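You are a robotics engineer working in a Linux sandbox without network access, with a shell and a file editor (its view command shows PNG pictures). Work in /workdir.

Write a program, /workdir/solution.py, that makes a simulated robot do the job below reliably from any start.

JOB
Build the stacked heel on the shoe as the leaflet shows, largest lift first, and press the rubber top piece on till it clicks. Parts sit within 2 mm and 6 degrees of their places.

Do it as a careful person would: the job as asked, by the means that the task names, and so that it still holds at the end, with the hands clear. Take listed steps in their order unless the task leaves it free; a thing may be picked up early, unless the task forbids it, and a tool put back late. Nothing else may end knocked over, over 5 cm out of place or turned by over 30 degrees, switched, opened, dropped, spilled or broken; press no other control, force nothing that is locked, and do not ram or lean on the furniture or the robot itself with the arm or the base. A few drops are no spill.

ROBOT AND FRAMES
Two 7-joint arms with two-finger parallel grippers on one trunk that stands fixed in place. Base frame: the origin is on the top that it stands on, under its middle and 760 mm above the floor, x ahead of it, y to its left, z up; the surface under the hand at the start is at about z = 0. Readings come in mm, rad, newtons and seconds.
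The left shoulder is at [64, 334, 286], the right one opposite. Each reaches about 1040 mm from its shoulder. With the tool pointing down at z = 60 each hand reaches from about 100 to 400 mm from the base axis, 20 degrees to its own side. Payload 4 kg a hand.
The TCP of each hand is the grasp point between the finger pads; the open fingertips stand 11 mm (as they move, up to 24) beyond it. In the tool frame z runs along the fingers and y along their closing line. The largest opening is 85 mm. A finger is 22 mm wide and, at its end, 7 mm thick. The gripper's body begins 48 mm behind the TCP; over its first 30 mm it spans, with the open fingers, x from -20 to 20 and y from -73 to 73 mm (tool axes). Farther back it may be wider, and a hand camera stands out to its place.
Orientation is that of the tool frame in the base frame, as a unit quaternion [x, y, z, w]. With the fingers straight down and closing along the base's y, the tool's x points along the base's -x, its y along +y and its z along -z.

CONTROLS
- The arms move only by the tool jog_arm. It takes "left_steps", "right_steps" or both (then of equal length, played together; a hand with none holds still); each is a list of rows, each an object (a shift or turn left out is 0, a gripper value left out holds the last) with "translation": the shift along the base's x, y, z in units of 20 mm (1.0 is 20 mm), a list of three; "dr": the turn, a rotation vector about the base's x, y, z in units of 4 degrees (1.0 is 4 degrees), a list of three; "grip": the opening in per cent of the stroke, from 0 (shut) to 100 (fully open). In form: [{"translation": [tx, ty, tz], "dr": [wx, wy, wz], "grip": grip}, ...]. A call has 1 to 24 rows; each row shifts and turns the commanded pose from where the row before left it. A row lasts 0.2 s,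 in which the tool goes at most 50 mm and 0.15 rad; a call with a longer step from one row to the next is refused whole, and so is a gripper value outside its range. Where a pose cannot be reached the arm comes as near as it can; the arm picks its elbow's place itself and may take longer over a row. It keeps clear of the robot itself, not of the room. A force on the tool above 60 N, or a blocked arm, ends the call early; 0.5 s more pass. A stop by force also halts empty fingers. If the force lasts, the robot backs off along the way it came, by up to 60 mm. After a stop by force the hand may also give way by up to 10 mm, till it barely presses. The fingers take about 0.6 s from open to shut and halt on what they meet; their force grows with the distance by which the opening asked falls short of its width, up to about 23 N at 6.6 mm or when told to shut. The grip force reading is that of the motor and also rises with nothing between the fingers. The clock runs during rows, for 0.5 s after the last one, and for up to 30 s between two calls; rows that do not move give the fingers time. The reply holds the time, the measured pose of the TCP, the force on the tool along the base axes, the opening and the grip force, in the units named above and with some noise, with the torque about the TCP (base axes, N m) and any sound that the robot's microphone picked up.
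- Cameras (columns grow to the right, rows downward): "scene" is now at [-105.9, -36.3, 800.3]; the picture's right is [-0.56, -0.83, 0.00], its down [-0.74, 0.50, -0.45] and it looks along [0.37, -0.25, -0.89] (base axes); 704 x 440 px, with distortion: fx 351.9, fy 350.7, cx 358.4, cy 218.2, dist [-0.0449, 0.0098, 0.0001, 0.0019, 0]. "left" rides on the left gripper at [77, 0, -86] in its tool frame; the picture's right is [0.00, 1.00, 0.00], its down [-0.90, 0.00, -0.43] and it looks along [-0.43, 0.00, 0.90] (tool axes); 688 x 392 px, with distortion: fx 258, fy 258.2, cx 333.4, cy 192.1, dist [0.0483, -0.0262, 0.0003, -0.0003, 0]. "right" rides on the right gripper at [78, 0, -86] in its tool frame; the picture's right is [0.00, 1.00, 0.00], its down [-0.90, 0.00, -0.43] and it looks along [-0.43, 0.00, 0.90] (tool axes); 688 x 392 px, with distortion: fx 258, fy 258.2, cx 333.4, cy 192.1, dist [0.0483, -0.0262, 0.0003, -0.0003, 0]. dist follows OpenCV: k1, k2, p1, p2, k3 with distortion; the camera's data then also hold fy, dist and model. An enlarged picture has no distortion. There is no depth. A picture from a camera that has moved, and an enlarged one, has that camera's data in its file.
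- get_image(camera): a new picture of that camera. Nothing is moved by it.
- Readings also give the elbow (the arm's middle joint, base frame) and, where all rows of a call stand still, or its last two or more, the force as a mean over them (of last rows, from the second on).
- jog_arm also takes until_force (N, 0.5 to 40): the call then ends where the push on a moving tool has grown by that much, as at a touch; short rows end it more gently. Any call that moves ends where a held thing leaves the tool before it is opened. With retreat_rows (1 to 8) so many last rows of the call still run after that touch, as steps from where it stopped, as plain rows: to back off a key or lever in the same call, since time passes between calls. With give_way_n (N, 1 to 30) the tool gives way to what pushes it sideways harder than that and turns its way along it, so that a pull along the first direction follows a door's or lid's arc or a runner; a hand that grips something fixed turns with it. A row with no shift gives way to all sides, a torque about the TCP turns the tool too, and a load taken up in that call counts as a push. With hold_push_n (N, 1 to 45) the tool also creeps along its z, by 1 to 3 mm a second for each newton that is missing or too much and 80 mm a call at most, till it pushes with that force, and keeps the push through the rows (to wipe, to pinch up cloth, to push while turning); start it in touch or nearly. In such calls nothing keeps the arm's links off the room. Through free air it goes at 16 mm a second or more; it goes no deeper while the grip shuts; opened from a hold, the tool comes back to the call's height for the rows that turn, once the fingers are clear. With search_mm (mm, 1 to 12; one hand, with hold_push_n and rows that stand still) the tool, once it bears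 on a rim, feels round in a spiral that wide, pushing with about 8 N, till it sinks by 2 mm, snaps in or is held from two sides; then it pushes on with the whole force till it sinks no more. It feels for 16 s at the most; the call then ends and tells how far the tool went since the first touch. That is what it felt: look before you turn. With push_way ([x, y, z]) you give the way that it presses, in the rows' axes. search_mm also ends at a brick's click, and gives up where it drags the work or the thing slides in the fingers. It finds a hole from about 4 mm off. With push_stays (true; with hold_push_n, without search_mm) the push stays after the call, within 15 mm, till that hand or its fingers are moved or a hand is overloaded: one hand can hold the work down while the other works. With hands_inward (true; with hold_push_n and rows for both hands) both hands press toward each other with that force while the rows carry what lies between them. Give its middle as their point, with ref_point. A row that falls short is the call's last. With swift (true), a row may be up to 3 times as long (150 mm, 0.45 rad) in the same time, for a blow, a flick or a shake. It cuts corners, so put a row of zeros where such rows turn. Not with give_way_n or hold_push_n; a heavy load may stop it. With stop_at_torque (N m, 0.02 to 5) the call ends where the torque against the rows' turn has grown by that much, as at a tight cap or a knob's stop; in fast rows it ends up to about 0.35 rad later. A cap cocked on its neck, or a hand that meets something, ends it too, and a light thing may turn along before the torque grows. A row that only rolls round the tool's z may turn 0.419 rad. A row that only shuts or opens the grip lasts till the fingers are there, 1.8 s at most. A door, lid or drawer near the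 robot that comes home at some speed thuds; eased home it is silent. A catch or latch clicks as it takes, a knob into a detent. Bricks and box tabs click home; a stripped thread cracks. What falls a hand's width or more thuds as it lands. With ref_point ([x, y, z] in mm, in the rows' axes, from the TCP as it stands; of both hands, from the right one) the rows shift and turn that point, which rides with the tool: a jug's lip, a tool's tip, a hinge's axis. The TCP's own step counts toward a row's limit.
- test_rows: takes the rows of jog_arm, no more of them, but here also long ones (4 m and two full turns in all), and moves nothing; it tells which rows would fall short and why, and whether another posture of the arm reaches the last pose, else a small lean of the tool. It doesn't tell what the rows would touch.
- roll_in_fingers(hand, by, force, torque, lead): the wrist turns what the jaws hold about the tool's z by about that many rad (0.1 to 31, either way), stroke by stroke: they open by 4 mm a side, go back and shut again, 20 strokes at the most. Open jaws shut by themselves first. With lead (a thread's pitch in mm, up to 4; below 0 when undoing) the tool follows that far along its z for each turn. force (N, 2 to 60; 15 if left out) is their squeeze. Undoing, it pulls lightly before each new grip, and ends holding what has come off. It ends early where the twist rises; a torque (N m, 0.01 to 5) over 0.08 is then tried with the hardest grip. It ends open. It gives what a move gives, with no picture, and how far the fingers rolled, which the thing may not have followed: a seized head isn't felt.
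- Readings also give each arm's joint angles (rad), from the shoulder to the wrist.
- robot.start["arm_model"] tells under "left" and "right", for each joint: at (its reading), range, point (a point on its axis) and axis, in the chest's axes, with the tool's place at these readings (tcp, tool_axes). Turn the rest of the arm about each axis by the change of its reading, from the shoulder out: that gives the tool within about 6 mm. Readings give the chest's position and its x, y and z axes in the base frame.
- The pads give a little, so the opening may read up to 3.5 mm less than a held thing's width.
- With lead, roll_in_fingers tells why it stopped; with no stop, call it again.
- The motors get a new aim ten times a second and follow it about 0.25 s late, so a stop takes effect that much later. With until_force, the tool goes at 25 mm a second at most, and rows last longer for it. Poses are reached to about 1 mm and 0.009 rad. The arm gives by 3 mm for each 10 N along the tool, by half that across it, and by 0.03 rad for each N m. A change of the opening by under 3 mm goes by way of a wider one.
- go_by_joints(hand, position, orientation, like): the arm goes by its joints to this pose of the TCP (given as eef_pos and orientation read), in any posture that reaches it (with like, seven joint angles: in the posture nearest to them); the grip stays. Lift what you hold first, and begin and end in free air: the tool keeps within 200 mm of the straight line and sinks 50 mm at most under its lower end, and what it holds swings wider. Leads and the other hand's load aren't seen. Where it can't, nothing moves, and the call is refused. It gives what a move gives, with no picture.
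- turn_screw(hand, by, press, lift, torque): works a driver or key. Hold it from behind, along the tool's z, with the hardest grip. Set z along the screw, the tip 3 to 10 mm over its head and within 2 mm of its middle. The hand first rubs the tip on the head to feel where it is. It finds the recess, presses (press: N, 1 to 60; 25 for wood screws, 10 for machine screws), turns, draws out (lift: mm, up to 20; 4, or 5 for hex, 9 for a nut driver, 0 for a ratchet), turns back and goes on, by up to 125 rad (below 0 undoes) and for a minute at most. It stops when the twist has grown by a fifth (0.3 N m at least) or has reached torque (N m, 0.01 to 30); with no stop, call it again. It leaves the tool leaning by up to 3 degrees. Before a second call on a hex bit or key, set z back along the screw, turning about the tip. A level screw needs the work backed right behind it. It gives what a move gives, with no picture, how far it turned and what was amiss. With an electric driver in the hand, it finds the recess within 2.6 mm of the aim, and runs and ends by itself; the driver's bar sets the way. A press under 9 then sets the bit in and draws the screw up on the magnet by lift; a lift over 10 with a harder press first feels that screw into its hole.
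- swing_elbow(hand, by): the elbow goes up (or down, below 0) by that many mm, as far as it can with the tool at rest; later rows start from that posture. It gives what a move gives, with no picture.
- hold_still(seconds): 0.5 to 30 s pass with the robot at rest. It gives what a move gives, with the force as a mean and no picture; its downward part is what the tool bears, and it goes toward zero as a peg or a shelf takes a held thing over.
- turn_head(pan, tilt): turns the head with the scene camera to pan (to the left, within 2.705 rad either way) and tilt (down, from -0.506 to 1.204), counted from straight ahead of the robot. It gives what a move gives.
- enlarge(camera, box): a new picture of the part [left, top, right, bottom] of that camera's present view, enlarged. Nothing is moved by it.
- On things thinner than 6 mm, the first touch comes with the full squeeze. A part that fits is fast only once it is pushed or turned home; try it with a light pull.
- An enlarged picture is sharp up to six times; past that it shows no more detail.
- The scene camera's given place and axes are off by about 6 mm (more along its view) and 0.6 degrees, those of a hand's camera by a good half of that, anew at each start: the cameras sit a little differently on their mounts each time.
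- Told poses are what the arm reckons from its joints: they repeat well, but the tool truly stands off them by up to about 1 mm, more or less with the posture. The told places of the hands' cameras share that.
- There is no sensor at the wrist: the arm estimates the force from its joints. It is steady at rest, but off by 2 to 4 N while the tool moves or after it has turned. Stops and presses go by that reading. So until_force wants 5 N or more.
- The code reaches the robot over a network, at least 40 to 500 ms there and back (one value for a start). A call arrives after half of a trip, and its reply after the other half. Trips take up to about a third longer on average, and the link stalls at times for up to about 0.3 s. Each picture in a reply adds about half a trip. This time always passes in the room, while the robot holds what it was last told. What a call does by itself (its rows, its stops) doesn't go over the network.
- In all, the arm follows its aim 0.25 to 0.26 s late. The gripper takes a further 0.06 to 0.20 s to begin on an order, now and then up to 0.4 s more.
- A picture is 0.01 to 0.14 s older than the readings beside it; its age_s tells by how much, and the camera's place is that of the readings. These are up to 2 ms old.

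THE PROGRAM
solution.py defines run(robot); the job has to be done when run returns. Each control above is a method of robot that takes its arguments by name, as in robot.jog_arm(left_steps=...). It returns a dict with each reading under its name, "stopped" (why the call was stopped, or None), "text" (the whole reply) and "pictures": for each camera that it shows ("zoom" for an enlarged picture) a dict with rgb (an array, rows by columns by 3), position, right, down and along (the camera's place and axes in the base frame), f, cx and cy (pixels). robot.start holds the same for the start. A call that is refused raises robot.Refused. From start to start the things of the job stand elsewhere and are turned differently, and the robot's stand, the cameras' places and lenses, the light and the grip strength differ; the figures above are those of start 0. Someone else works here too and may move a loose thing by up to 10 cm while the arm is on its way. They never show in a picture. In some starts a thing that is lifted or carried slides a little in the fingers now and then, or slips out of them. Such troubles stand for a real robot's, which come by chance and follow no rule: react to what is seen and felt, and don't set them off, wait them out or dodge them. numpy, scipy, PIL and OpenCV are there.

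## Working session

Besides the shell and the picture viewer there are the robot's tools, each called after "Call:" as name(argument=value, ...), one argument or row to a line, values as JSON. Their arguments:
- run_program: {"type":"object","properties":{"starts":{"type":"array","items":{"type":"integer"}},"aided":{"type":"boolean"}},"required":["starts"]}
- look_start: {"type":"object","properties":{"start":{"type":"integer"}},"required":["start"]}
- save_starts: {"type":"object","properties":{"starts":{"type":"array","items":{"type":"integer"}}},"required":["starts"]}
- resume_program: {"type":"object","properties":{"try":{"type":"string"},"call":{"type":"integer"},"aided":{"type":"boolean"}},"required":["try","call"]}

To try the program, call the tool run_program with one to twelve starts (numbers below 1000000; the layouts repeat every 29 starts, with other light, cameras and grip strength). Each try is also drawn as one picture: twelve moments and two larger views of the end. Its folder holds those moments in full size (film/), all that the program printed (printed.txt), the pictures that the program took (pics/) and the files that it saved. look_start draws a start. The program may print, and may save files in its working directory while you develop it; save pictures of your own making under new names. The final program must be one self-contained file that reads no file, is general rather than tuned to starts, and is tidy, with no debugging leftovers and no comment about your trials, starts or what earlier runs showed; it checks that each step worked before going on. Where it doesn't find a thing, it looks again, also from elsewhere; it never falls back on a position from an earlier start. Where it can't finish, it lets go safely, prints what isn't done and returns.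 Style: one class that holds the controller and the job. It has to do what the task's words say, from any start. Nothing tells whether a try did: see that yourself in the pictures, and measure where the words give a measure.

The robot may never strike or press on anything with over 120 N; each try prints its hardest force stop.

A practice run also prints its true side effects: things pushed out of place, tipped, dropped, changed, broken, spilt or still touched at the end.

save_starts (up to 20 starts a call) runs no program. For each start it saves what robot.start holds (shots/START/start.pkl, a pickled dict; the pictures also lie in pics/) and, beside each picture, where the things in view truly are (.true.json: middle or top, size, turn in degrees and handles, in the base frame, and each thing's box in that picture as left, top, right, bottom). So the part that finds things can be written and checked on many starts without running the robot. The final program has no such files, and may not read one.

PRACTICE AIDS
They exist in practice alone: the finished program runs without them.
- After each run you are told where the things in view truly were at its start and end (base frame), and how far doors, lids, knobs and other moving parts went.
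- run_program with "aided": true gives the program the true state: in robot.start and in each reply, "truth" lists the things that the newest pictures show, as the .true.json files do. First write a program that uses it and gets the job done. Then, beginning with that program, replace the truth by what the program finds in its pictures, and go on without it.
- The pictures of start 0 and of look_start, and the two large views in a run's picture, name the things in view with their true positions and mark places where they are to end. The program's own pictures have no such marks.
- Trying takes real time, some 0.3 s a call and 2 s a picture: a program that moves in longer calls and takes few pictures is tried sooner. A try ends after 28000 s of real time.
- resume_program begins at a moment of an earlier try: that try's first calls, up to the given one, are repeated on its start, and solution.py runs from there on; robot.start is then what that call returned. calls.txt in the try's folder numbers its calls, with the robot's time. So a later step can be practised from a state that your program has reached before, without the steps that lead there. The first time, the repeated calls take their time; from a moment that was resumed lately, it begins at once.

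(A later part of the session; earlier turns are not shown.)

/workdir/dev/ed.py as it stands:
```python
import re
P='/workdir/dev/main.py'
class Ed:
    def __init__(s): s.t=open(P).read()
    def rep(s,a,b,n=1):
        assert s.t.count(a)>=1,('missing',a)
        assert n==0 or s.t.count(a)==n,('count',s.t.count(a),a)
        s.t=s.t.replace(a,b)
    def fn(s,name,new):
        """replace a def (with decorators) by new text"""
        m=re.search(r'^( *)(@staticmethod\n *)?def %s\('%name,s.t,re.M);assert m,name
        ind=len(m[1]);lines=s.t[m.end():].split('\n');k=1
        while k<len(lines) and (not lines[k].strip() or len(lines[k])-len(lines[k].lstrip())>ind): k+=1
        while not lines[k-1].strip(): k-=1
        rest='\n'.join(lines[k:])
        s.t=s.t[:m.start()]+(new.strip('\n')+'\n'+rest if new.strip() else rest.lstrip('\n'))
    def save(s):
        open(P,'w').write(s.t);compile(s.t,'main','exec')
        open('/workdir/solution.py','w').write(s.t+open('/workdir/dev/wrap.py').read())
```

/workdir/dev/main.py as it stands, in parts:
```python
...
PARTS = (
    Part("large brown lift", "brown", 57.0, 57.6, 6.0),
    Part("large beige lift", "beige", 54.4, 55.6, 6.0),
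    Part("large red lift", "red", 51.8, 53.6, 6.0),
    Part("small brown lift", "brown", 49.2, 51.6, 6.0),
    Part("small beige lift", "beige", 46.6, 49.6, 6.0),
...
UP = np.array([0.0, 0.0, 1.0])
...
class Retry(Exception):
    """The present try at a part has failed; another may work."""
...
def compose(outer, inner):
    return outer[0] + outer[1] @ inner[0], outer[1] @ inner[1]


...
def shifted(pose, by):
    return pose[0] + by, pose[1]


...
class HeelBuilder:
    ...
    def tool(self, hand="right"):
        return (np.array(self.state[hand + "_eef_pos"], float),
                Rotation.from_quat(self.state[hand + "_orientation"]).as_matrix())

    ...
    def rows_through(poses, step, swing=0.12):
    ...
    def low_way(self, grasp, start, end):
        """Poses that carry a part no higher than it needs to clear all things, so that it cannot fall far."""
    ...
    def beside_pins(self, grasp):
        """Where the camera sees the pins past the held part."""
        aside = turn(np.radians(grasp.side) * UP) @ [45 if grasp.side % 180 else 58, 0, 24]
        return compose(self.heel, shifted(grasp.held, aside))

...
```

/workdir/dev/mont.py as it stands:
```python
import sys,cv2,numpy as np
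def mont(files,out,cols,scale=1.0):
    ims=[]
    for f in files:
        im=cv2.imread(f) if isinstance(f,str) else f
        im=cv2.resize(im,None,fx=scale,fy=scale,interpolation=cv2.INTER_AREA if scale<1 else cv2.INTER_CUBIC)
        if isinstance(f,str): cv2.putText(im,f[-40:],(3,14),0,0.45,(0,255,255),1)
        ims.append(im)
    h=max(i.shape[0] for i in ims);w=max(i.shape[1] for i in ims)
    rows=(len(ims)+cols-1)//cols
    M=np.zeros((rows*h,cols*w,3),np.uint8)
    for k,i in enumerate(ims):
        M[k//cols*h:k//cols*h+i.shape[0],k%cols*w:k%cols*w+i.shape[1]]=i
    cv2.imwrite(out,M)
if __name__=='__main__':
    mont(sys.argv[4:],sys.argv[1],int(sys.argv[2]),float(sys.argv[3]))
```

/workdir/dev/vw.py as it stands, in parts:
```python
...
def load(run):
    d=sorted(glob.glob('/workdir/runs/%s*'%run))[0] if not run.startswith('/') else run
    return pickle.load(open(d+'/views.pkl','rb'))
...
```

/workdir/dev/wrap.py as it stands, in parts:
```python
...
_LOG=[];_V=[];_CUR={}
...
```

Call:
run_program(
  starts=[3,9,14,18,22,27],
  aided=true,
)

```text
start 3: the program ran to its end; ended at 315 s after 193 calls; force stops 0; side effects: none; picture: runs/011_start3/film.png
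truly, at the start (base frame, mm): large brown heel lift middle [188.0, -130.0, 23.0], turned -116.0 degrees; large beige heel lift middle [221.0, -608.0, 23.0], turned -58.0 degrees; large red heel lift middle [229.0, -50.0, 23.0], turned -116.0 degrees; small brown heel lift middle [126.0, -455.0, 23.0], turned -58.0 degrees; small beige heel lift middle [152.0, -213.0, 23.0], turned -116.0 degrees; small red heel lift middle [176.0, -530.0, 23.0], turned -58.0 degrees; rubber top piece middle [372.0, -557.0, 24.0], turned -115.0 degrees; leaflet middle [451.0, -55.0, 133.0], turned -100.0 degrees; lift board middle [174.0, -531.0, 10.0], turned -58.0 degrees
truly, at the end (base frame, mm): large brown heel lift middle [220.0, -330.0, 81.0], turned -90.0 degrees; large beige heel lift middle [221.0, -330.0, 87.0], turned -90.0 degrees; large red heel lift middle [222.0, -330.0, 93.0], turned -90.0 degrees; small brown heel lift middle [223.0, -330.0, 99.0], turned -90.0 degrees; small beige heel lift middle [224.0, -330.0, 105.0], turned -90.0 degrees; small red heel lift middle [225.0, -330.0, 111.0], turned -90.0 degrees; rubber top piece middle [226.0, -330.0, 118.0], turned -90.0 degrees; lift board middle [191.0, -131.0, 10.0], turned -116.0 degrees; lift board middle [174.0, -531.0, 10.0], turned -58.0 degrees; top piece block middle [371.0, -557.0, 10.0], turned -115.0 degrees; leaflet middle [451.0, -55.0, 133.0], turned -100.0 degrees; felt pad middle [315.0, 385.0, 24.0], turned -90.0 degrees; thumb nut middle [280.0, 300.0, 8.0], turned -90.0 degrees; tension spring middle [245.0, 385.0, 33.0], turned -90.0 degrees; tension disc middle [315.0, 455.0, 24.0], turned -90.0 degrees; peg board middle [280.0, 420.0, 14.0], turned -90.0 degrees
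The heel is built.

start 9: the program ran to its end; ended at 356 s after 237 calls; force stops 0; side effects: none; picture: runs/011_start9/film.png
truly, at the start (base frame, mm): large brown heel lift middle [192.0, -81.0, 23.0], turned -74.0 degrees; large beige heel lift middle [168.0, -623.0, 23.0], turned -68.0 degrees; large red heel lift middle [169.0, 6.0, 23.0], turned -74.0 degrees; small brown heel lift middle [103.0, -455.0, 23.0], turned -68.0 degrees; small beige heel lift middle [222.0, -166.0, 23.0], turned -74.0 degrees; small red heel lift middle [138.0, -538.0, 23.0], turned -68.0 degrees; rubber top piece middle [429.0, -494.0, 24.0], turned -67.0 degrees; leaflet middle [444.0, -45.0, 133.0], turned -103.0 degrees; lift board middle [136.0, -539.0, 10.0], turned -68.0 degrees
truly, at the end (base frame, mm): large brown heel lift middle [170.0, -330.0, 81.0], turned -90.0 degrees; large beige heel lift middle [171.0, -330.0, 87.0], turned -90.0 degrees; large red heel lift middle [172.0, -330.0, 93.0], turned -91.0 degrees; small brown heel lift middle [173.0, -330.0, 99.0], turned -90.0 degrees; small beige heel lift middle [174.0, -330.0, 105.0], turned -89.0 degrees; small red heel lift middle [175.0, -330.0, 111.0], turned -90.0 degrees; rubber top piece middle [176.0, -330.0, 118.0], turned -90.0 degrees; lift board middle [136.0, -539.0, 10.0], turned -68.0 degrees; lift board middle [195.0, -80.0, 10.0], turned -74.0 degrees; leaflet middle [444.0, -45.0, 133.0], turned -103.0 degrees; felt pad middle [265.0, 385.0, 24.0], turned -90.0 degrees; thumb nut middle [230.0, 300.0, 8.0], turned -90.0 degrees; tension disc middle [265.0, 455.0, 24.0], turned -90.0 degrees; tension spring middle [195.0, 385.0, 33.0], turned -90.0 degrees
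The heel is built.

start 14: the program ran to its end; ended at 347 s after 198 calls; force stops 0; side effects: none; picture: runs/011_start14/film.png
truly, at the start (base frame, mm): large brown heel lift middle [229.0, -242.0, 23.0], turned -70.0 degrees; large beige heel lift middle [152.0, -741.0, 23.0], turned -63.0 degrees; large red heel lift middle [200.0, -157.0, 23.0], turned -70.0 degrees; small brown heel lift middle [71.0, -580.0, 23.0], turned -63.0 degrees; small beige heel lift middle [264.0, -325.0, 23.0], turned -70.0 degrees; small red heel lift middle [114.0, -659.0, 23.0], turned -63.0 degrees; rubber top piece middle [322.0, -662.0, 24.0], turned -108.0 degrees; lift board middle [112.0, -660.0, 10.0], turned -63.0 degrees; leaflet middle [495.0, -210.0, 133.0], turned -99.0 degrees; top piece block middle [321.0, -662.0, 10.0], turned -108.0 degrees
truly, at the end (base frame, mm): large brown heel lift middle [170.0, -480.0, 81.0], turned -90.0 degrees; large beige heel lift middle [171.0, -480.0, 87.0], turned -90.0 degrees; large red heel lift middle [172.0, -480.0, 93.0], turned -91.0 degrees; small brown heel lift middle [173.0, -480.0, 99.0], turned -89.0 degrees; small beige heel lift middle [174.0, -480.0, 105.0], turned -89.0 degrees; small red heel lift middle [175.0, -480.0, 111.0], turned -89.0 degrees; rubber top piece middle [176.0, -480.0, 118.0], turned -91.0 degrees; lift board middle [112.0, -660.0, 10.0], turned -63.0 degrees; top piece block middle [320.0, -663.0, 10.0], turned -108.0 degrees; lift board middle [232.0, -241.0, 10.0], turned -70.0 degrees; leaflet middle [469.0, 480.0, 133.0], turned -90.0 degrees; tension disc middle [265.0, 305.0, 24.0], turned -90.0 degrees; felt pad middle [265.0, 235.0, 24.0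], turned -90.0 degrees; leaflet middle [495.0, -210.0, 133.0], turned -99.0 degrees; tension spring middle [195.0, 235.0, 33.0], turned -90.0 degrees; peg board middle [230.0, 270.0, 14.0], turned -90.0 degrees
The heel is built.

start 18: the program ran to its end; ended at 316 s after 207 calls; force stops 0; side effects: none; picture: runs/011_start18/film.png
truly, at the start (base frame, mm): large brown heel lift middle [197.0, -106.0, 23.0], turned -108.0 degrees; large beige heel lift middle [95.0, -631.0, 23.0], turned -93.0 degrees; large red heel lift middle [226.0, -21.0, 23.0], turned -108.0 degrees; small brown heel lift middle [105.0, -451.0, 23.0], turned -93.0 degrees; small beige heel lift middle [173.0, -193.0, 23.0], turned -108.0 degrees; small red heel lift middle [103.0, -541.0, 23.0], turned -93.0 degrees; rubber top piece middle [361.0, -550.0, 24.0], turned -85.0 degrees; leaflet middle [479.0, -136.0, 133.0], turned -89.0 degrees; lift board middle [101.0, -541.0, 10.0], turned -93.0 degrees; lift board middle [200.0, -107.0, 10.0], turned -108.0 degrees
truly, at the end (base frame, mm): large brown heel lift middle [170.0, -330.0, 81.0], turned -90.0 degrees; large beige heel lift middle [171.0, -330.0, 87.0], turned -90.0 degrees; large red heel lift middle [172.0, -330.0, 93.0], turned -90.0 degrees; small brown heel lift middle [173.0, -330.0, 99.0], turned -90.0 degrees; small beige heel lift middle [174.0, -330.0, 105.0], turned -90.0 degrees; small red heel lift middle [175.0, -330.0, 111.0], turned -90.0 degrees; rubber top piece middle [176.0, -330.0, 118.0], turned -90.0 degrees; lift board middle [101.0, -541.0, 10.0], turned -93.0 degrees; lift board middle [200.0, -107.0, 10.0], turned -108.0 degrees; top piece block middle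 [360.0, -552.0, 10.0], turned -85.0 degrees; leaflet middle [479.0, -136.0, 133.0], turned -89.0 degrees; felt pad middle [265.0, 385.0, 24.0], turned -90.0 degrees; thumb nut middle [230.0, 300.0, 8.0], turned -90.0 degrees; tension disc middle [265.0, 455.0, 24.0], turned -90.0 degrees; tension spring middle [195.0, 385.0, 33.0], turned -90.0 degrees
The heel is built.

start 22: the program ran to its end; ended at 347 s after 214 calls; force stops 0; side effects: none; picture: runs/011_start22/film.png
truly, at the start (base frame, mm): large brown heel lift middle [206.0, -227.0, 23.0], turned -116.0 degrees; large beige heel lift middle [215.0, -730.0, 23.0], turned -71.0 degrees; large red heel lift middle [248.0, -147.0, 23.0], turned -116.0 degrees; small brown heel lift middle [158.0, -559.0, 23.0], turned -71.0 degrees; small beige heel lift middle [170.0, -310.0, 23.0], turned -116.0 degrees; small red heel lift middle [189.0, -644.0, 23.0], turned -71.0 degrees; rubber top piece middle [414.0, -666.0, 24.0], turned -80.0 degrees; leaflet middle [553.0, -254.0, 133.0], turned -81.0 degrees; lift board middle [187.0, -644.0, 10.0], turned -71.0 degrees
truly, at the end (base frame, mm): large brown heel lift middle [221.0, -430.0, 81.0], turned -90.0 degrees; large beige heel lift middle [222.0, -430.0, 87.0], turned -90.0 degrees; large red heel lift middle [222.0, -430.0, 93.0], turned -90.0 degrees; small brown heel lift middle [223.0, -430.0, 99.0], turned -90.0 degrees; small beige heel lift middle [224.0, -430.0, 105.0], turned -90.0 degrees; small red heel lift middle [225.0, -430.0, 111.0], turned -90.0 degrees; rubber top piece middle [226.0, -430.0, 118.0], turned -90.0 degrees; lift board middle [209.0, -228.0, 10.0], turned -116.0 degrees;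 lift board middle [187.0, -644.0, 10.0], turned -71.0 degrees; top piece block middle [413.0, -667.0, 10.0], turned -80.0 degrees; leaflet middle [553.0, -254.0, 133.0], turned -81.0 degrees; felt pad middle [315.0, 285.0, 24.0], turned -90.0 degrees; leaflet middle [519.0, 530.0, 133.0], turned -90.0 degrees; peg board middle [280.0, 320.0, 14.0], turned -90.0 degrees; thumb nut middle [280.0, 200.0, 8.0], turned -90.0 degrees
The heel is built.

start 27: the program ran to its end; ended at 271 s after 185 calls; force stops 0; side effects: none; picture: runs/011_start27/film.png
truly, at the start (base frame, mm): large brown heel lift middle [133.0, -133.0, 23.0], turned -109.0 degrees; large beige heel lift middle [198.0, -611.0, 23.0], turned -94.0 degrees; large red heel lift middle [164.0, -49.0, 23.0], turned -109.0 degrees; small brown heel lift middle [214.0, -431.0, 23.0], turned -94.0 degrees; small beige heel lift middle [107.0, -219.0, 23.0], turned -109.0 degrees; small red heel lift middle [209.0, -521.0, 23.0], turned -94.0 degrees; rubber top piece middle [347.0, -512.0, 24.0], turned -87.0 degrees; leaflet middle [403.0, -7.0, 133.0], turned -88.0 degrees; top piece block middle [346.0, -512.0, 10.0], turned -87.0 degrees; lift board middle [207.0, -521.0, 10.0], turned -94.0 degrees
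truly, at the end (base frame, mm): large brown heel lift middle [220.0, -330.0, 81.0], turned -90.0 degrees; large beige heel lift middle [221.0, -330.0, 87.0], turned -90.0 degrees; large red heel lift middle [222.0, -330.0, 93.0], turned -90.0 degrees; small brown heel lift middle [223.0, -330.0, 99.0], turned -90.0 degrees; small beige heel lift middle [224.0, -330.0, 105.0], turned -91.0 degrees; small red heel lift middle [225.0, -330.0, 111.0], turned -90.0 degrees; rubber top piece middle [226.0, -330.0, 118.0], turned -90.0 degrees; lift board middle [207.0, -521.0, 10.0], turned -94.0 degrees; lift board middle [135.0, -134.0, 10.0], turned -109.0 degrees; top piece block middle [345.0, -511.0, 10.0], turned -87.0 degrees; leaflet middle [403.0, -7.0, 133.0], turned -88.0 degrees; felt pad middle [315.0, 385.0, 24.0], turned -90.0 degrees; thumb nut middle [280.0, 300.0, 8.0], turned -90.0 degrees; tension spring middle [245.0, 385.0, 33.0], turned -90.0 degrees; tension disc middle [315.0, 455.0, 24.0], turned -90.0 degrees; peg board middle [280.0, 420.0, 14.0], turned -90.0 degrees
The heel is built.
```

```bash
cd /workdir && for s in 3 9 14 18 22 27; do echo == $s; grep -E "STOPPED|heard|raised|^lay_down|^search|mount_error" runs/011_start$s/log.txt | sed -e 's/ q=\[[^]]*\]//' | cut -c1-220; done
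```

```text
== 3
  #188 jog_arm  t=309.1 p=[225.1, -330.5, 147.9] F=[-2.4, -0.2, 18.1] w=0.0/32.2 | heard: snap
mount_error <[75.9, -2.0, -87.1] [-25.4, -0.1, 90.2]> real 347 cpu 23
== 9
lay_down(<[103.6, -461.9, 37.8] [180.0, -25.0, 90.0]>) -> None
  #210 jog_arm {'until_force': 9} t=331.3 p=[187.3, -329.9, 142.4] F=[-0.6, -0.6, -2.2] w=41.2/28.4 | stopped in row 5 (right hand): the force on the tool changed by as much as was asked; the commanded pose now lies on t
  #218 jog_arm {'until_force': 9} t=336.6 p=[187.7, -329.4, 142.5] F=[-1.1, -1.2, -1.7] w=41.2/29.0 | stopped in row 5 (right hand): the force on the tool changed by as much as was asked; the commanded pose now lies on t
  #232 jog_arm  t=350.6 p=[175.1, -329.9, 147.7] F=[-1.0, -2.0, 20.3] w=0.0/18.8 | heard: snap
mount_error <[79.0, 5.5, -93.3] [-25.4, -0.0, 89.9]> real 386 cpu 21
== 14
  #152 jog_arm {'until_force': 9} t=279.6 p=[188.7, -481.7, 141.0] F=[0.7, -0.5, 1.1] w=44.1/36.0 | stopped in row 6 (right hand): the force on the tool changed by as much as was asked; the commanded pose now lies on the
  #193 jog_arm  t=340.4 p=[175.2, -480.3, 148.0] F=[-0.3, 0.3, 19.6] w=0.0/26.2 | heard: snap
mount_error <[72.0, 0.2, -77.8] [-25.6, -0.1, 89.9]> real 364 cpu 22
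== 18
  #202 jog_arm  t=310.9 p=[175.1, -330.9, 147.8] F=[0.3, -1.2, 20.7] w=0.0/27.9 | heard: snap
mount_error <[77.4, -0.4, -81.5] [-25.5, -0.0, 90.1]> real 341 cpu 22
== 22
  #83 jog_arm {'until_force': 9} t=146.5 p=[239.0, -430.4, 135.3] F=[-1.3, -0.6, 1.3] w=51.6/38.2 | stopped in row 8 (right hand): the force on the tool changed by as much as was asked; the commanded pose now lies on the
lay_down(<[171.6, -303.3, 37.0] [-180.0, -45.0, -90.0]>) -> None
  #197 jog_arm {'until_force': 9} t=325.7 p=[236.6, -429.7, 139.3] F=[-2.1, -0.9, -0.6] w=41.3/38.0 | heard: snap
mount_error <[78.4, -3.1, -84.7] [-25.6, -0.0, 90.1]> real 360 cpu 22
== 27
  #180 jog_arm  t=266.2 p=[226.4, -329.2, 147.7] F=[-1.5, -1.4, 14.3] w=0.0/33.2 | heard: snap
mount_error <[74.6, -2.7, -87.4] [-25.5, -0.0, 89.9]> real 303 cpu 19
```

View /workdir/runs/011_start9/film.png

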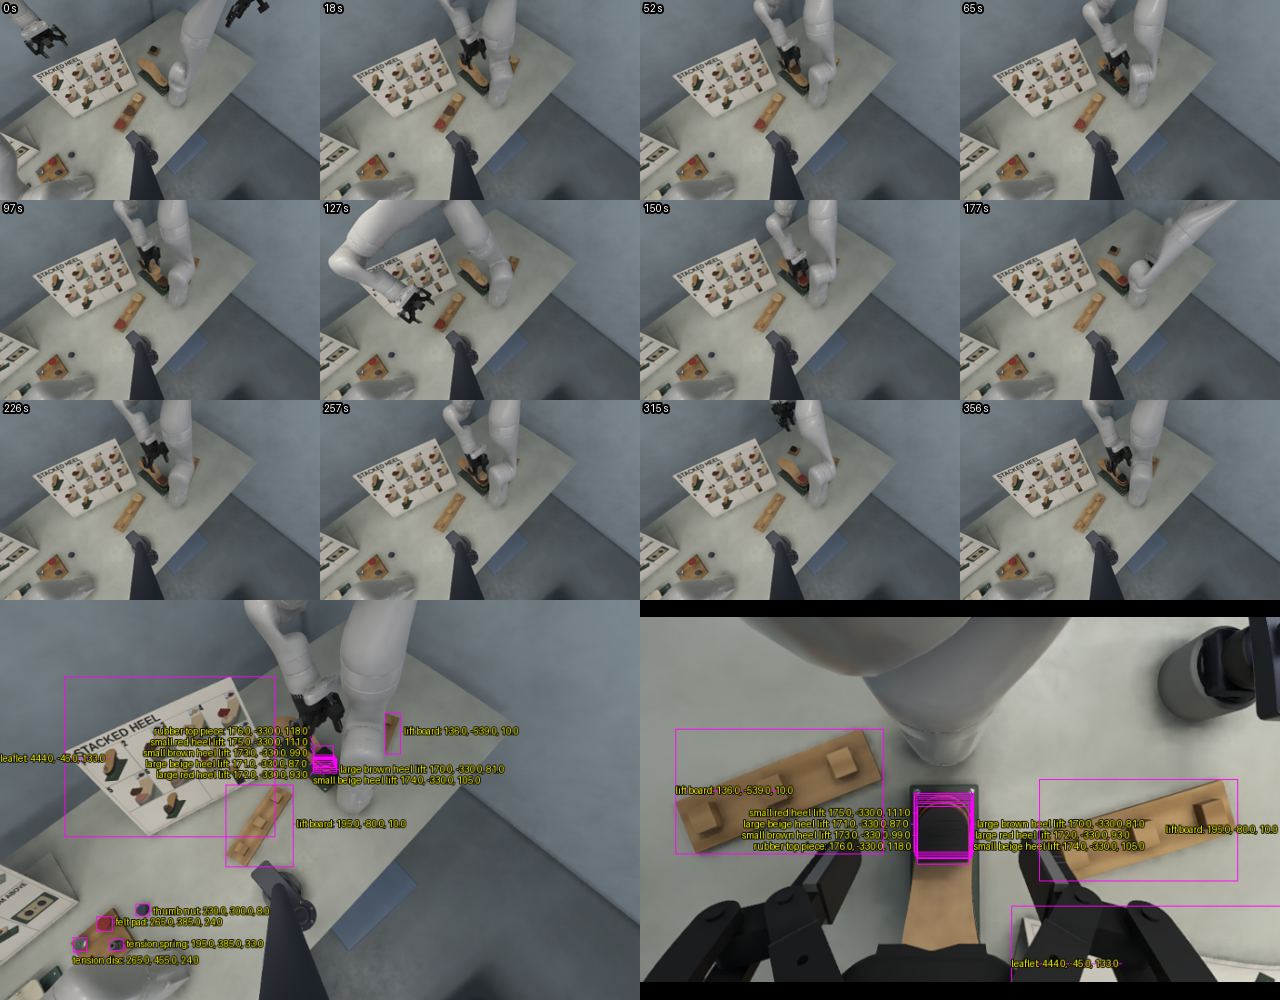

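```bash
cd /workdir && dev/lg 011_start9 "^pick.rubber" 70 250 | grep -v "^fit_part"; echo; dev/lg 011_start22 "^pick.rubber" 70 250| grep -v "^fit_part"
```

```text
pick(rubber top piece, (0, 25)[12.41, 0.0, 17.36]) -> None
  #200 jog_arm  t=324.7 p=[245.0, -329.8, 160.5] F=[-0.3, -0.3, -0.2] w=41.2/28.2
      TRUE rubber top piece ([234.0, -330.0, 140.0], -90.0, 0)
find_pins(view63, <[174.8, -329.9, 119.1] [0.0, 0.0, 0.0]>, 3) -> <[174.7, -329.9, 118.9] [0.0, 0.0, 0.0]>
  #202 jog_arm  t=326.1 p=[186.8, -330.1, 157.4] F=[-0.3, -1.1, -0.3] w=41.2/28.6
      TRUE rubber top piece ([176.0, -330.0, 136.0], -90.0, 0)
      TRUE rubber top piece ([176.0, -330.0, 137.0], -90.0, 0)
measure_hold(rubber top piece) -> <[-0.6, -0.3, 21.5] [0.3, -0.4, 0.3]>
  #204 jog_arm  t=327.3 p=[186.7, -330.1, 146.3] F=[1.1, -1.2, 0.8] w=41.2/28.6
      TRUE rubber top piece ([176.0, -330.0, 125.0], -90.0, 0)
measure_hold(rubber top piece) -> <[-1.0, -0.6, 10.8] [0.2, -0.2, 0.3]>
  #206 jog_arm  t=328.2 p=[188.3, -330.0, 145.2] F=[0.3, -1.8, -0.1] w=41.2/28.4
      TRUE rubber top piece ([177.0, -330.0, 124.0], -90.0, 0)
measure_hold(rubber top piece) -> <[0.9, 0.1, 8.8] [0.3, -1.3, -0.3]>
  #208 jog_arm  t=329.2 p=[187.4, -329.4, 146.0] F=[0.2, -1.1, 0.4] w=41.2/28.9
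      TRUE rubber top piece ([176.0, -329.0, 125.0], -90.0, 0)
      TRUE rubber top piece ([177.0, -329.0, 125.0], -90.0, 0)
measure_hold(rubber top piece) -> <[0.0, 0.5, 10.0] [0.2, -1.2, -0.1]>
  #210 jog_arm {'until_force': 9} t=331.3 p=[187.3, -329.9, 142.4] F=[-0.6, -0.6, -2.2] w=41.2/28.4 | stopped in row 5 (right hand): the force on the tool changed by as much as was asked; the commanded pose now lies on the row's line, as far along as
      TRUE rubber top piece ([176.0, -330.0, 122.0], -90.0, 0)
measure_hold(rubber top piece) -> <[-0.0, 0.1, 6.6] [0.2, -1.3, -0.1]>
  #212 jog_arm  t=332.4 p=[188.7, -328.5, 152.4] F=[0.4, -0.3, -0.6] w=41.2/28.7
      TRUE rubber top piece ([177.0, -329.0, 132.0], -90.0, 1)
measure_hold(rubber top piece) -> <[1.0, 1.2, 16.2] [-0.2, -1.7, 0.4]>
  #214 jog_arm  t=333.6 p=[186.9, -329.8, 146.3] F=[0.4, -0.2, -0.2] w=41.2/29.5
      TRUE rubber top piece ([176.0, -330.0, 126.0], -90.0, 1)
measure_hold(rubber top piece) -> <[-0.8, -0.5, 10.7] [-0.2, -1.3, 0.4]>
  #216 jog_arm  t=334.6 p=[187.7, -329.2, 145.4] F=[-0.1, 0.4, 0.1] w=41.2/29.1
      TRUE rubber top piece ([177.0, -329.0, 124.0], -90.0, 1)
measure_hold(rubber top piece) -> <[0.2, 0.4, 9.3] [-0.5, -1.4, -0.1]>
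  #218 jog_arm {'until_force': 9} t=336.6 p=[187.7, -329.4, 142.5] F=[-1.1, -1.2, -1.7] w=41.2/29.0 | stopped in row 5 (right hand): the force on the tool changed by as much as was asked; the commanded pose now lies on the row's line, as far along as
      TRUE rubber top piece ([176.0, -330.0, 122.0], -90.0, 1)
measure_hold(rubber top piece) -> <[-0.1, 0.2, 6.2] [-0.5, -1.6, -0.0]>
  #220 jog_arm  t=337.8 p=[188.2, -330.3, 151.5] F=[-0.4, 0.0, -0.9] w=41.2/28.4
      TRUE rubber top piece ([177.0, -330.0, 131.0], -91.0, 0)
measure_hold(rubber top piece) -> <[0.6, -0.1, 15.6] [0.1, -1.1, -0.6]>
  #222 jog_arm  t=338.8 p=[187.4, -329.5, 146.0] F=[0.6, 0.6, -1.0] w=41.2/28.9
      TRUE rubber top piece ([176.0, -329.0, 125.0], -90.0, 0)
measure_hold(rubber top piece) -> <[-0.2, 0.4, 9.8] [0.1, -1.5, -0.1]>
  #224 jog_arm {'until_force': 9} t=340.6 p=[187.3, -329.8, 140.3] F=[0.2, -0.9, 3.9] w=41.2/28.8
      TRUE rubber top piece ([176.0, -330.0, 119.0], -90.0, 0)
measure_hold(rubber top piece) -> <[-0.3, -0.0, 4.0] [0.1, -1.4, -0.1]>
thread(rubber top piece) -> None
  #226 jog_arm  t=341.9 p=[187.3, -329.8, 138.9] F=[0.5, -0.8, 0.2] w=53.5/0.1
      TRUE rubber top piece ([176.0, -330.0, 120.0], -90.0, 0)
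  #227 jog_arm  t=342.9 p=[187.1, -330.1, 163.9] F=[-0.4, 0.1, -0.1] w=53.5/0.1
  #228 jog_arm  t=344.5 p=[187.2, -330.1, 164.0] F=[0.0, 0.0, -0.1] w=85.2/0.1
is_seated(rubber top piece) -> True
set_on(rubber top piece) -> None
  #230 jog_arm  t=346.1 p=[187.2, -330.1, 163.9] F=[0.2, -0.2, 0.1] w=0.0/23.3
  #231 jog_arm  t=347.1 p=[175.2, -330.2, 155.4] F=[-0.7, -1.1, -0.3] w=0.0/23.3
  #232 jog_arm  t=350.6 p=[175.1, -329.9, 147.7] F=[-1.0, -2.0, 20.3] w=0.0/18.8 | heard: snap
      TRUE rubber top piece ([176.0, -330.0, 118.0], -90.0, 0)
  #233 jog_arm  t=352.1 p=[175.7, -329.8, 173.1] F=[-1.2, -1.9, -0.3] w=0.0/23.8
  #234 jog_arm  t=353.6 p=[175.7, -329.8, 172.8] F=[-1.2, -2.0, -0.4] w=85.2/0.1
is_seated(rubber top piece) -> True

pick(rubber top piece, (0, 25)[12.41, 0.0, 17.36]) -> None
  #191 jog_arm  t=321.1 p=[294.2, -429.7, 160.2] F=[-1.5, 0.9, 0.2] w=41.3/37.6
      TRUE rubber top piece ([284.0, -430.0, 139.0], -90.0, 0)
find_pins(view63, <[224.6, -430.0, 118.5] [0.0, 0.0, -0.0]>, 3) -> <[224.8, -430.1, 118.7] [0.0, 0.0, 0.0]>
  #193 jog_arm  t=322.6 p=[236.6, -429.7, 156.9] F=[0.0, -0.2, -2.2] w=41.3/37.8
      TRUE rubber top piece ([226.0, -430.0, 136.0], -90.0, 0)
measure_hold(rubber top piece) -> <[-0.1, 0.0, 20.5] [-0.2, 0.6, 0.2]>
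  #195 jog_arm  t=323.9 p=[237.4, -429.6, 146.7] F=[0.3, 0.7, -0.4] w=41.3/37.5
      TRUE rubber top piece ([227.0, -430.0, 126.0], -90.0, 0)
measure_hold(rubber top piece) -> <[0.2, 0.2, 10.4] [-0.2, 1.0, 0.2]>
  #197 jog_arm {'until_force': 9} t=325.7 p=[236.6, -429.7, 139.3] F=[-2.1, -0.9, -0.6] w=41.3/38.0 | heard: snap
      TRUE rubber top piece ([226.0, -430.0, 118.0], -90.0, 0)
measure_hold(rubber top piece) -> <[-0.6, -0.0, 3.3] [0.1, 1.2, 0.2]>
thread(rubber top piece) -> None
  #199 jog_arm  t=327.5 p=[237.4, -429.5, 139.5] F=[-0.3, -0.1, -0.4] w=53.3/0.0
  #200 jog_arm  t=328.4 p=[237.3, -429.5, 163.7] F=[-0.9, 0.1, -1.6] w=53.3/0.1
  #201 jog_arm  t=329.6 p=[237.3, -429.5, 163.5] F=[-0.3, -0.2, -1.4] w=85.2/0.1
is_seated(rubber top piece) -> True
set_on(rubber top piece) -> None
  #203 jog_arm  t=331.3 p=[237.3, -429.6, 163.4] F=[-0.6, 0.4, -1.7] w=0.0/28.3
  #204 jog_arm  t=332.3 p=[224.8, -429.5, 155.6] F=[-0.9, 0.9, -1.1] w=0.0/28.2
  #205 jog_arm  t=336.0 p=[225.0, -429.4, 147.5] F=[-2.0, 0.4, 18.7] w=0.0/28.0
  #206 jog_arm  t=337.4 p=[225.0, -429.4, 147.4] F=[-2.8, 0.8, 27.7] w=0.0/28.1
  #207 jog_arm  t=338.8 p=[225.0, -429.4, 147.3] F=[-3.5, 1.0, 36.7] w=0.0/27.7
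  #208 jog_arm  t=340.3 p=[225.0, -429.4, 147.2] F=[-3.9, 0.8, 45.8] w=0.0/28.2
  #209 jog_arm  t=341.5 p=[225.1, -429.3, 147.2] F=[-4.1, 1.0, 51.4] w=0.0/27.9
  #210 jog_arm  t=343.3 p=[225.1, -429.1, 172.1] F=[-0.7, -1.7, -0.5] w=0.0/27.6
  #211 jog_arm  t=344.8 p=[225.2, -429.1, 172.0] F=[-1.2, -1.6, -0.4] w=85.2/0.0
is_seated(rubber top piece) -> True
press_top_piece() -> True
  #213 jog_arm  t=346.0 p=[225.0, -428.9, 215.9] F=[-1.7, -0.7, -1.3] w=85.2/0.1
  #214 jog_arm  t=346.9 p=[224.9, -429.1, 215.6] F=[-0.9, -0.3, -0.4] w=85.2/0.1
mount_error <[78.4, -3.1, -84.7] [-25.6, -0.0, 90.1]> real 360 cpu 22
```

```bash
cd /workdir/dev && cat > e.py <<'EOF'
from ed import Ed
e=Ed()
e.rep('''            self.state = self.robot.jog_arm(right_steps=rows[first:first + 24], **limits)
''','''            self.state = self.robot.jog_arm(right_steps=rows[first:first + 24], **limits)
            self.clicked |= "snap" in self.state["text"] or "click" in self.state["text"]
''')
e.rep('''        self.failed = []             # the sides''','''        self.clicked = False         # whether a click has been heard since
        self.failed = []             # the sides''')
e.rep('''        self.grasp, self.taken_at = grasp, self.aim
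''','''        self.grasp, self.taken_at, self.clicked = grasp, self.aim, False
''')
e.rep('''            if "snap" in self.state["text"] or "click" in self.state["text"] or self.state["stopped"]:''','''            if self.clicked or self.state["stopped"]:''')
e.save()
EOF
python e.py
cat > drop.py <<'EOF'

# ---- fault injection (development only): each part is let go once somewhere on its way
_thread=HeelBuilder.thread;_DROPPED=set()
def _drop_thread(s,part):
    if part in _DROPPED: return _thread(s,part)
    _DROPPED.add(part)
    rng=np.random.default_rng(int(abs(s.lens.centre.sum()*10))+PARTS.index(part))
    way=[s.aim]+s.low_way(s.grasp,s.aim,s.beside_pins(s.grasp))+[compose(shifted(s.heel,(part.thick+14)*UP),s.grasp.held)]
    rows=s.rows_through(way,30.)
    k=int(rng.integers(1,len(rows)))
    rows=rows[:k+2];rows[k-1]=dict(rows[k-1],grip=100*(s.grasp.width+8)/85)
    _LOG.append('INJECT %s at row %d'%(part.name,k))
    for i in range(0,len(rows),24):
        s.state=s.robot.jog_arm(right_steps=rows[i:i+24])
    s.aim=s.tool()
    raise Retry('injected drop')
HeelBuilder.thread=_drop_thread
EOF
cat main.py wrap.py drop.py > ../solution.py
```

```text
(no output)
```

Call:
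run_program(
  starts=[0,1,2,8,10,11],
  aided=true,
)

```text
start 0: the program ran to its end; ended at 807 s after 400 calls; force stops 0; side effects: none; picture: runs/012_start0/film.png
truly, at the start (base frame, mm): large brown heel lift middle [146.0, -118.0, 23.0], turned -102.0 degrees; large beige heel lift middle [140.0, -604.0, 23.0], turned -115.0 degrees; large red heel lift middle [166.0, -30.0, 23.0], turned -102.0 degrees; small brown heel lift middle [217.0, -442.0, 23.0], turned -115.0 degrees; small beige heel lift middle [131.0, -206.0, 23.0], turned -102.0 degrees; small red heel lift middle [181.0, -524.0, 23.0], turned -115.0 degrees; rubber top piece middle [326.0, -499.0, 24.0], turned -87.0 degrees; leaflet middle [423.0, -57.0, 133.0], turned -98.0 degrees; lift board middle [179.0, -523.0, 10.0], turned -115.0 degrees; lift board middle [149.0, -118.0, 10.0], turned -102.0 degrees
truly, at the end (base frame, mm): large brown heel lift middle [220.0, -330.0, 81.0], turned 90.0 degrees; large beige heel lift middle [221.0, -330.0, 87.0], turned -92.0 degrees; large red heel lift middle [222.0, -330.0, 93.0], turned -92.0 degrees; small brown heel lift middle [223.0, -330.0, 99.0], turned -92.0 degrees; small beige heel lift middle [224.0, -330.0, 105.0], turned -92.0 degrees; small red heel lift middle [225.0, -330.0, 111.0], turned -91.0 degrees; rubber top piece middle [306.0, -455.0, 9.0], turned -112.0 degrees; top piece block middle [325.0, -502.0, 10.0], turned -86.0 degrees; felt pad middle [315.0, 385.0, 24.0], turned -90.0 degrees; lift board middle [179.0, -523.0, 10.0], turned -115.0 degrees; thumb nut middle [280.0, 300.0, 8.0], turned -90.0 degrees; tension spring middle [245.0, 385.0, 33.0], turned -90.0 degrees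; tension disc middle [315.0, 455.0, 24.0], turned -90.0 degrees; peg board middle [280.0, 420.0, 14.0], turned -90.0 degrees
Trying again with the large brown lift: injected drop.
Trying again with the large beige lift: injected drop.
Trying again with the large red lift: injected drop.
Trying again with the small brown lift: injected drop.
Trying again with the small brown lift: the fingers met something beside it.
Trying again with the small beige lift: injected drop.
Trying again with the small red lift: injected drop.
Trying again with the rubber top piece: injected drop.
Trying again with the rubber top piece: a pose is out of reach.
Trying again with the rubber top piece: a pose is out of reach.
Trying again with the rubber top piece: a pose is out of reach.
Trying again with the rubber top piece: a pose is out of reach.
Trying again with the rubber top piece: a pose is out of reach.
Trying again with the rubber top piece: a pose is out of reach.
Trying again with the rubber top piece: a pose is out of reach.
Not done: rubber top piece (the rubber top piece could not be set on).

start 1: the program ran to its end; ended at 654 s after 396 calls; force stops 0; side effects: none; picture: runs/012_start1/film.png
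truly, at the start (base frame, mm): large brown heel lift middle [180.0, -151.0, 23.0], turned -93.0 degrees; large beige heel lift middle [111.0, -628.0, 23.0], turned -90.0 degrees; large red heel lift middle [187.0, -61.0, 23.0], turned -93.0 degrees; small brown heel lift middle [112.0, -448.0, 23.0], turned -90.0 degrees; small beige heel lift middle [179.0, -241.0, 23.0], turned -93.0 degrees; small red heel lift middle [114.0, -538.0, 23.0], turned -90.0 degrees; rubber top piece middle [249.0, -603.0, 24.0], turned -76.0 degrees; leaflet middle [453.0, -77.0, 133.0], turned -107.0 degrees; lift board middle [112.0, -538.0, 10.0], turned -90.0 degrees; top piece block middle [248.0, -603.0, 10.0], turned -76.0 degrees
truly, at the end (base frame, mm): large brown heel lift middle [220.0, -380.0, 81.0], turned -90.0 degrees; large beige heel lift middle [222.0, -380.0, 87.0], turned -89.0 degrees; large red heel lift middle [222.0, -380.0, 93.0], turned -89.0 degrees; small brown heel lift middle [223.0, -380.0, 99.0], turned 91.0 degrees; small beige heel lift middle [224.0, -380.0, 105.0], turned -89.0 degrees; small red heel lift middle [225.0, -380.0, 111.0], turned -90.0 degrees; rubber top piece middle [226.0, -380.0, 118.0], turned -90.0 degrees; lift board middle [112.0, -538.0, 10.0], turned -90.0 degrees; top piece block middle [248.0, -602.0, 10.0], turned -76.0 degrees; lift board middle [183.0, -151.0, 10.0], turned -93.0 degrees; leaflet middle [354.0, -107.0, 133.0], turned -77.0 degrees; felt pad middle [315.0, 335.0, 24.0], turned -90.0 degrees; tension disc middle [315.0, 405.0, 24.0], turned -90.0 degrees; tension spring middle [245.0, 335.0, 33.0], turned -90.0 degrees; thumb nut middle [280.0, 250.0, 8.0], turned -90.0 degrees; peg board middle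 [280.0, 370.0, 14.0], turned -90.0 degrees
Trying again with the large brown lift: injected drop.
Trying again with the large brown lift: the fingers met something beside it.
Trying again with the large beige lift: injected drop.
Trying again with the large red lift: injected drop.
Trying again with the small brown lift: injected drop.
Trying again with the small beige lift: injected drop.
Trying again with the small red lift: injected drop.
Trying again with the rubber top piece: injected drop.
Trying again with the rubber top piece: the hand fell short (None).
The heel is built.

start 2: the program ran to its end; ended at 244 s after 75 calls; force stops 0; side effects: none; picture: runs/012_start2/film.png
truly, at the start (base frame, mm): large brown heel lift middle [217.0, -149.0, 23.0], turned -119.0 degrees; large beige heel lift middle [138.0, -616.0, 23.0], turned -70.0 degrees; large red heel lift middle [262.0, -71.0, 23.0], turned -119.0 degrees; small brown heel lift middle [78.0, -446.0, 23.0], turned -70.0 degrees; small beige heel lift middle [177.0, -230.0, 23.0], turned -119.0 degrees; small red heel lift middle [110.0, -530.0, 23.0], turned -70.0 degrees; rubber top piece middle [391.0, -489.0, 24.0], turned -80.0 degrees; leaflet middle [461.0, -130.0, 133.0], turned -81.0 degrees; lift board middle [108.0, -531.0, 10.0], turned -70.0 degrees; lift board middle [219.0, -151.0, 10.0], turned -119.0 degrees
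truly, at the end (base frame, mm): large brown heel lift middle [189.0, -301.0, 7.0], turned 111.0 degrees; large beige heel lift middle [138.0, -616.0, 23.0], turned -70.0 degrees; large red heel lift middle [262.0, -71.0, 23.0], turned -119.0 degrees; small brown heel lift middle [78.0, -446.0, 23.0], turned -70.0 degrees; small beige heel lift middle [177.0, -230.0, 23.0], turned -119.0 degrees; small red heel lift middle [110.0, -530.0, 23.0], turned -70.0 degrees; rubber top piece middle [391.0, -489.0, 24.0], turned -80.0 degrees; lift board middle [219.0, -151.0, 10.0], turned -119.0 degrees; lift board middle [108.0, -531.0, 10.0], turned -70.0 degrees; leaflet middle [461.0, -130.0, 133.0], turned -81.0 degrees; top piece block middle [390.0, -489.0, 10.0], turned -80.0 degrees; felt pad middle [265.0, 335.0, 24.0], turned -90.0 degrees; tension disc middle [265.0, 405.0, 24.0], turned -90.0 degrees; thumb nut middle [230.0, 250.0, 8.0], turned -90.0 degrees; leaflet middle [469.0, 580.0, 133.0], turned -90.0 degrees; peg board middle [230.0, 370.0, 14.0], turned -90.0 degrees
Trying again with the large brown lift: injected drop.
Not done: large brown lift, large beige lift, large red lift, small brown lift, small beige lift, small red lift, rubber top piece (no grasp reaches the large brown lift).

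start 8: the program ran to its end; ended at 520 s after 227 calls; force stops 0; side effects: none; picture: runs/012_start8/film.png
truly, at the start (base frame, mm): large brown heel lift middle [197.0, -100.0, 23.0], turned -74.0 degrees; large beige heel lift middle [200.0, -634.0, 23.0], turned -78.0 degrees; large red heel lift middle [174.0, -13.0, 23.0], turned -74.0 degrees; small brown heel lift middle [164.0, -458.0, 23.0], turned -78.0 degrees; small beige heel lift middle [225.0, -186.0, 23.0], turned -74.0 degrees; small red heel lift middle [185.0, -546.0, 23.0], turned -78.0 degrees; rubber top piece middle [470.0, -461.0, 24.0], turned -123.0 degrees; leaflet middle [481.0, -63.0, 133.0], turned -101.0 degrees; lift board middle [183.0, -546.0, 10.0], turned -78.0 degrees
truly, at the end (base frame, mm): large brown heel lift middle [220.0, -330.0, 81.0], turned -91.0 degrees; large beige heel lift middle [67.0, -406.0, 3.0], turned 117.0 degrees; large red heel lift middle [174.0, -13.0, 23.0], turned -74.0 degrees; small brown heel lift middle [164.0, -458.0, 23.0], turned -78.0 degrees; small beige heel lift middle [223.0, -182.0, 23.0], turned -76.0 degrees; small red heel lift middle [185.0, -546.0, 23.0], turned -78.0 degrees; rubber top piece middle [470.0, -461.0, 24.0], turned -123.0 degrees; lift board middle [200.0, -100.0, 10.0], turned -74.0 degrees; leaflet middle [574.0, -110.0, 133.0], turned -109.0 degrees; felt pad middle [315.0, 385.0, 24.0], turned -90.0 degrees; thumb nut middle [280.0, 300.0, 8.0], turned -90.0 degrees; tension spring middle [245.0, 385.0, 33.0], turned -90.0 degrees; tension disc middle [315.0, 455.0, 24.0], turned -90.0 degrees; peg board middle [280.0, 420.0, 14.0], turned -90.0 degrees; top piece block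 middle [469.0, -461.0, 10.0], turned -123.0 degrees
Trying again with the large brown lift: injected drop.
Trying again with the large beige lift: injected drop.
Trying again with the large beige lift: no way to a pose (it found no way there; nothing moved).
Trying again with the large beige lift: it is no longer where it was.
Trying again with the large beige lift: no way to a pose (it found no way there; nothing moved).
Trying again with the large beige lift: no way to a pose (it found no way there; nothing moved).
Trying again with the large beige lift: no way to a pose (it found no way there; nothing moved).
Not done: large beige lift, large red lift, small brown lift, small beige lift, small red lift, rubber top piece (no grasp reaches the large beige lift).

start 10: the program ran to its end; ended at 229 s after 108 calls; force stops 0; side effects: none; picture: runs/012_start10/film.png
truly, at the start (base frame, mm): large brown heel lift middle [178.0, -176.0, 23.0], turned -99.0 degrees; large beige heel lift middle [110.0, -631.0, 23.0], turned -93.0 degrees; large red heel lift middle [194.0, -87.0, 23.0], turned -99.0 degrees; small brown heel lift middle [121.0, -451.0, 23.0], turned -93.0 degrees; small beige heel lift middle [168.0, -266.0, 23.0], turned -99.0 degrees; small red heel lift middle [118.0, -541.0, 23.0], turned -93.0 degrees; rubber top piece middle [258.0, -603.0, 24.0], turned -113.0 degrees; leaflet middle [486.0, -110.0, 133.0], turned -79.0 degrees; lift board middle [116.0, -541.0, 10.0], turned -93.0 degrees; top piece block middle [257.0, -603.0, 10.0], turned -113.0 degrees
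truly, at the end (base frame, mm): large brown heel lift middle [220.0, -380.0, 81.0], turned 90.0 degrees; large beige heel lift middle [226.0, -434.0, 9.0], turned -133.0 degrees; large red heel lift middle [194.0, -87.0, 23.0], turned -99.0 degrees; small brown heel lift middle [121.0, -451.0, 23.0], turned -93.0 degrees; small beige heel lift middle [168.0, -266.0, 23.0], turned -99.0 degrees; small red heel lift middle [118.0, -541.0, 23.0], turned -93.0 degrees; rubber top piece middle [258.0, -603.0, 24.0], turned -113.0 degrees; lift board middle [181.0, -176.0, 10.0], turned -99.0 degrees; leaflet middle [486.0, -110.0, 133.0], turned -79.0 degrees; lift board middle [116.0, -541.0, 10.0], turned -93.0 degrees; felt pad middle [315.0, 335.0, 24.0], turned -90.0 degrees; tension disc middle [315.0, 405.0, 24.0], turned -90.0 degrees; tension spring middle [245.0, 335.0, 33.0], turned -90.0 degrees; thumb nut middle [280.0, 250.0, 8.0], turned -90.0 degrees; peg board middle [280.0, 370.0, 14.0], turned -90.0 degrees; tension disc middle [245.0, 405.0, 24.0], turned -90.0 degrees
Trying again with the large brown lift: injected drop.
Trying again with the large beige lift: injected drop.
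Not done: large beige lift, large red lift, small brown lift, small beige lift, small red lift, rubber top piece (no grasp reaches the large beige lift).

start 11: the program ran to its end; ended at 874 s after 429 calls; force stops 0; side effects: none; picture: runs/012_start11/film.png
truly, at the start (base frame, mm): large brown heel lift middle [229.0, -65.0, 23.0], turned -93.0 degrees; large beige heel lift middle [114.0, -608.0, 23.0], turned -98.0 degrees; large red heel lift middle [236.0, 25.0, 23.0], turned -93.0 degrees; small brown heel lift middle [140.0, -430.0, 23.0], turned -98.0 degrees; small beige heel lift middle [229.0, -155.0, 23.0], turned -93.0 degrees; small red heel lift middle [130.0, -519.0, 23.0], turned -98.0 degrees; rubber top piece middle [270.0, -500.0, 24.0], turned -107.0 degrees; leaflet middle [434.0, -6.0, 133.0], turned -83.0 degrees; lift board middle [232.0, -65.0, 10.0], turned -93.0 degrees; lift board middle [128.0, -519.0, 10.0], turned -98.0 degrees
truly, at the end (base frame, mm): large brown heel lift middle [170.0, -330.0, 81.0], turned 89.0 degrees; large beige heel lift middle [171.0, -330.0, 87.0], turned -91.0 degrees; large red heel lift middle [172.0, -330.0, 93.0], turned -91.0 degrees; small brown heel lift middle [173.0, -330.0, 99.0], turned -92.0 degrees; small beige heel lift middle [174.0, -330.0, 105.0], turned -88.0 degrees; small red heel lift middle [175.0, -330.0, 111.0], turned -90.0 degrees; rubber top piece middle [176.0, -330.0, 118.0], turned -90.0 degrees; top piece block middle [268.0, -501.0, 10.0], turned -107.0 degrees; lift board middle [128.0, -519.0, 10.0], turned -98.0 degrees; lift board middle [232.0, -66.0, 10.0], turned -93.0 degrees; felt pad middle [265.0, 385.0, 24.0],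 turned -90.0 degrees; leaflet middle [434.0, -6.0, 133.0], turned -83.0 degrees; thumb nut middle [230.0, 300.0, 8.0], turned -90.0 degrees; tension disc middle [265.0, 455.0, 24.0], turned -90.0 degrees; tension spring middle [195.0, 385.0, 33.0], turned -90.0 degrees
Trying again with the large brown lift: injected drop.
Trying again with the large brown lift: it slipped out of the fingers.
Trying again with the large beige lift: injected drop.
Trying again with the large red lift: injected drop.
Trying again with the small brown lift: injected drop.
Trying again with the small beige lift: injected drop.
Trying again with the small red lift: injected drop.
Trying again with the rubber top piece: injected drop.
The heel is built.
```

```bash
cd /workdir/dev && cat vw.py; python - <<'EOF'
import pickle
for s in (1,8):
    V=pickle.load(open(f'/workdir/runs/012_start{s}/views.pkl','rb'));last=None
    for i,v in enumerate(V):
        for t in v['truth'] or []:
            if t['name']=='leaflet' and t['centre'][1]<300:
                c=(t['centre'],t['yaw'],t['tilt'])
                if c!=last: print(s,i,c,v['tool'][0])
                last=c
EOF
grep -E "STOPPED|heard|raised|INJECT" /workdir/runs/012_start1/log.txt | sed -e 's/ q=\[[^]]*\]//' | cut -c1-200
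```

```text
import sys,pickle,glob,numpy as np,cv2
sys.path.insert(0,'/workdir/dev')
from mont import mont
def load(run):
    d=sorted(glob.glob('/workdir/runs/%s*'%run))[0] if not run.startswith('/') else run
    return pickle.load(open(d+'/views.pkl','rb'))
if __name__=='__main__':
    V=load(sys.argv[1]);cols=int(sys.argv[2]);size=int(sys.argv[3])
    ims=[]
    for i in map(int,sys.argv[4:]):
        im=V[i]['v'][0][...,::-1];s=size/max(im.shape[:2]);im=cv2.resize(im,None,fx=s,fy=s,interpolation=cv2.INTER_AREA)
        cv2.putText(im,str(i),(3,15),0,0.5,(255,255,0),1);ims.append(im)
    mont(ims,'/workdir/dev/m1.png',cols,1)
1 1 ([453.0, -77.0, 133.0], -107.0, 0) [ 310.2 -400.2  329.7]
1 18 ([455.0, -78.0, 133.0], -106.0, 0) [ 283.3 -286.7   55. ]
1 19 ([466.0, -77.0, 133.0], -103.0, 0) [ 270.  -230.2  329.6]
1 25 ([467.0, -77.0, 133.0], -103.0, 0) [ 219.8 -325.9  159.6]
1 102 ([354.0, -107.0, 133.0], -77.0, 0) [ 270.1 -230.3  329.5]
8 10 ([481.0, -63.0, 133.0], -101.0, 0) [ 262.4 -330.3  164.7]
8 42 ([574.0, -117.0, 133.0], -109.0, 0) [ 295.5 -330.2  215.3]
8 76 ([574.0, -110.0, 133.0], -109.0, 0) [ 512.  -231.7  215.1]
INJECT large brown lift at row 16
  #50 jog_arm {'until_force': 8} t=106.7 p=[284.6, -285.3, 22.8] F=[1.0, -1.7, 0.3] w=70.3/0.1 | stopped in row 8 (right hand): the force on the tool changed by as much as was asked; the commanded pos
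pick raised Retry('the fingers met something beside it')
INJECT large beige lift at row 20
INJECT large red lift at row 2
INJECT small brown lift at row 12
INJECT small beige lift at row 15
INJECT small red lift at row 18
  #318 jog_arm {'until_force': 9} t=524.3 p=[241.0, -380.0, 141.7] F=[0.4, -0.5, 1.2] w=44.1/28.9 | stopped in row 7 (right hand): the force on the tool changed by as much as was asked; the commanded 
INJECT rubber top piece at row 6
inspect raised Retry('the hand fell short (None)')
search raised Retry('the hand fell short (None)')
  #391 jog_arm  t=648.7 p=[219.6, -380.1, 147.5] F=[-2.8, 0.6, 17.9] w=0.0/18.9 | heard: snap
```

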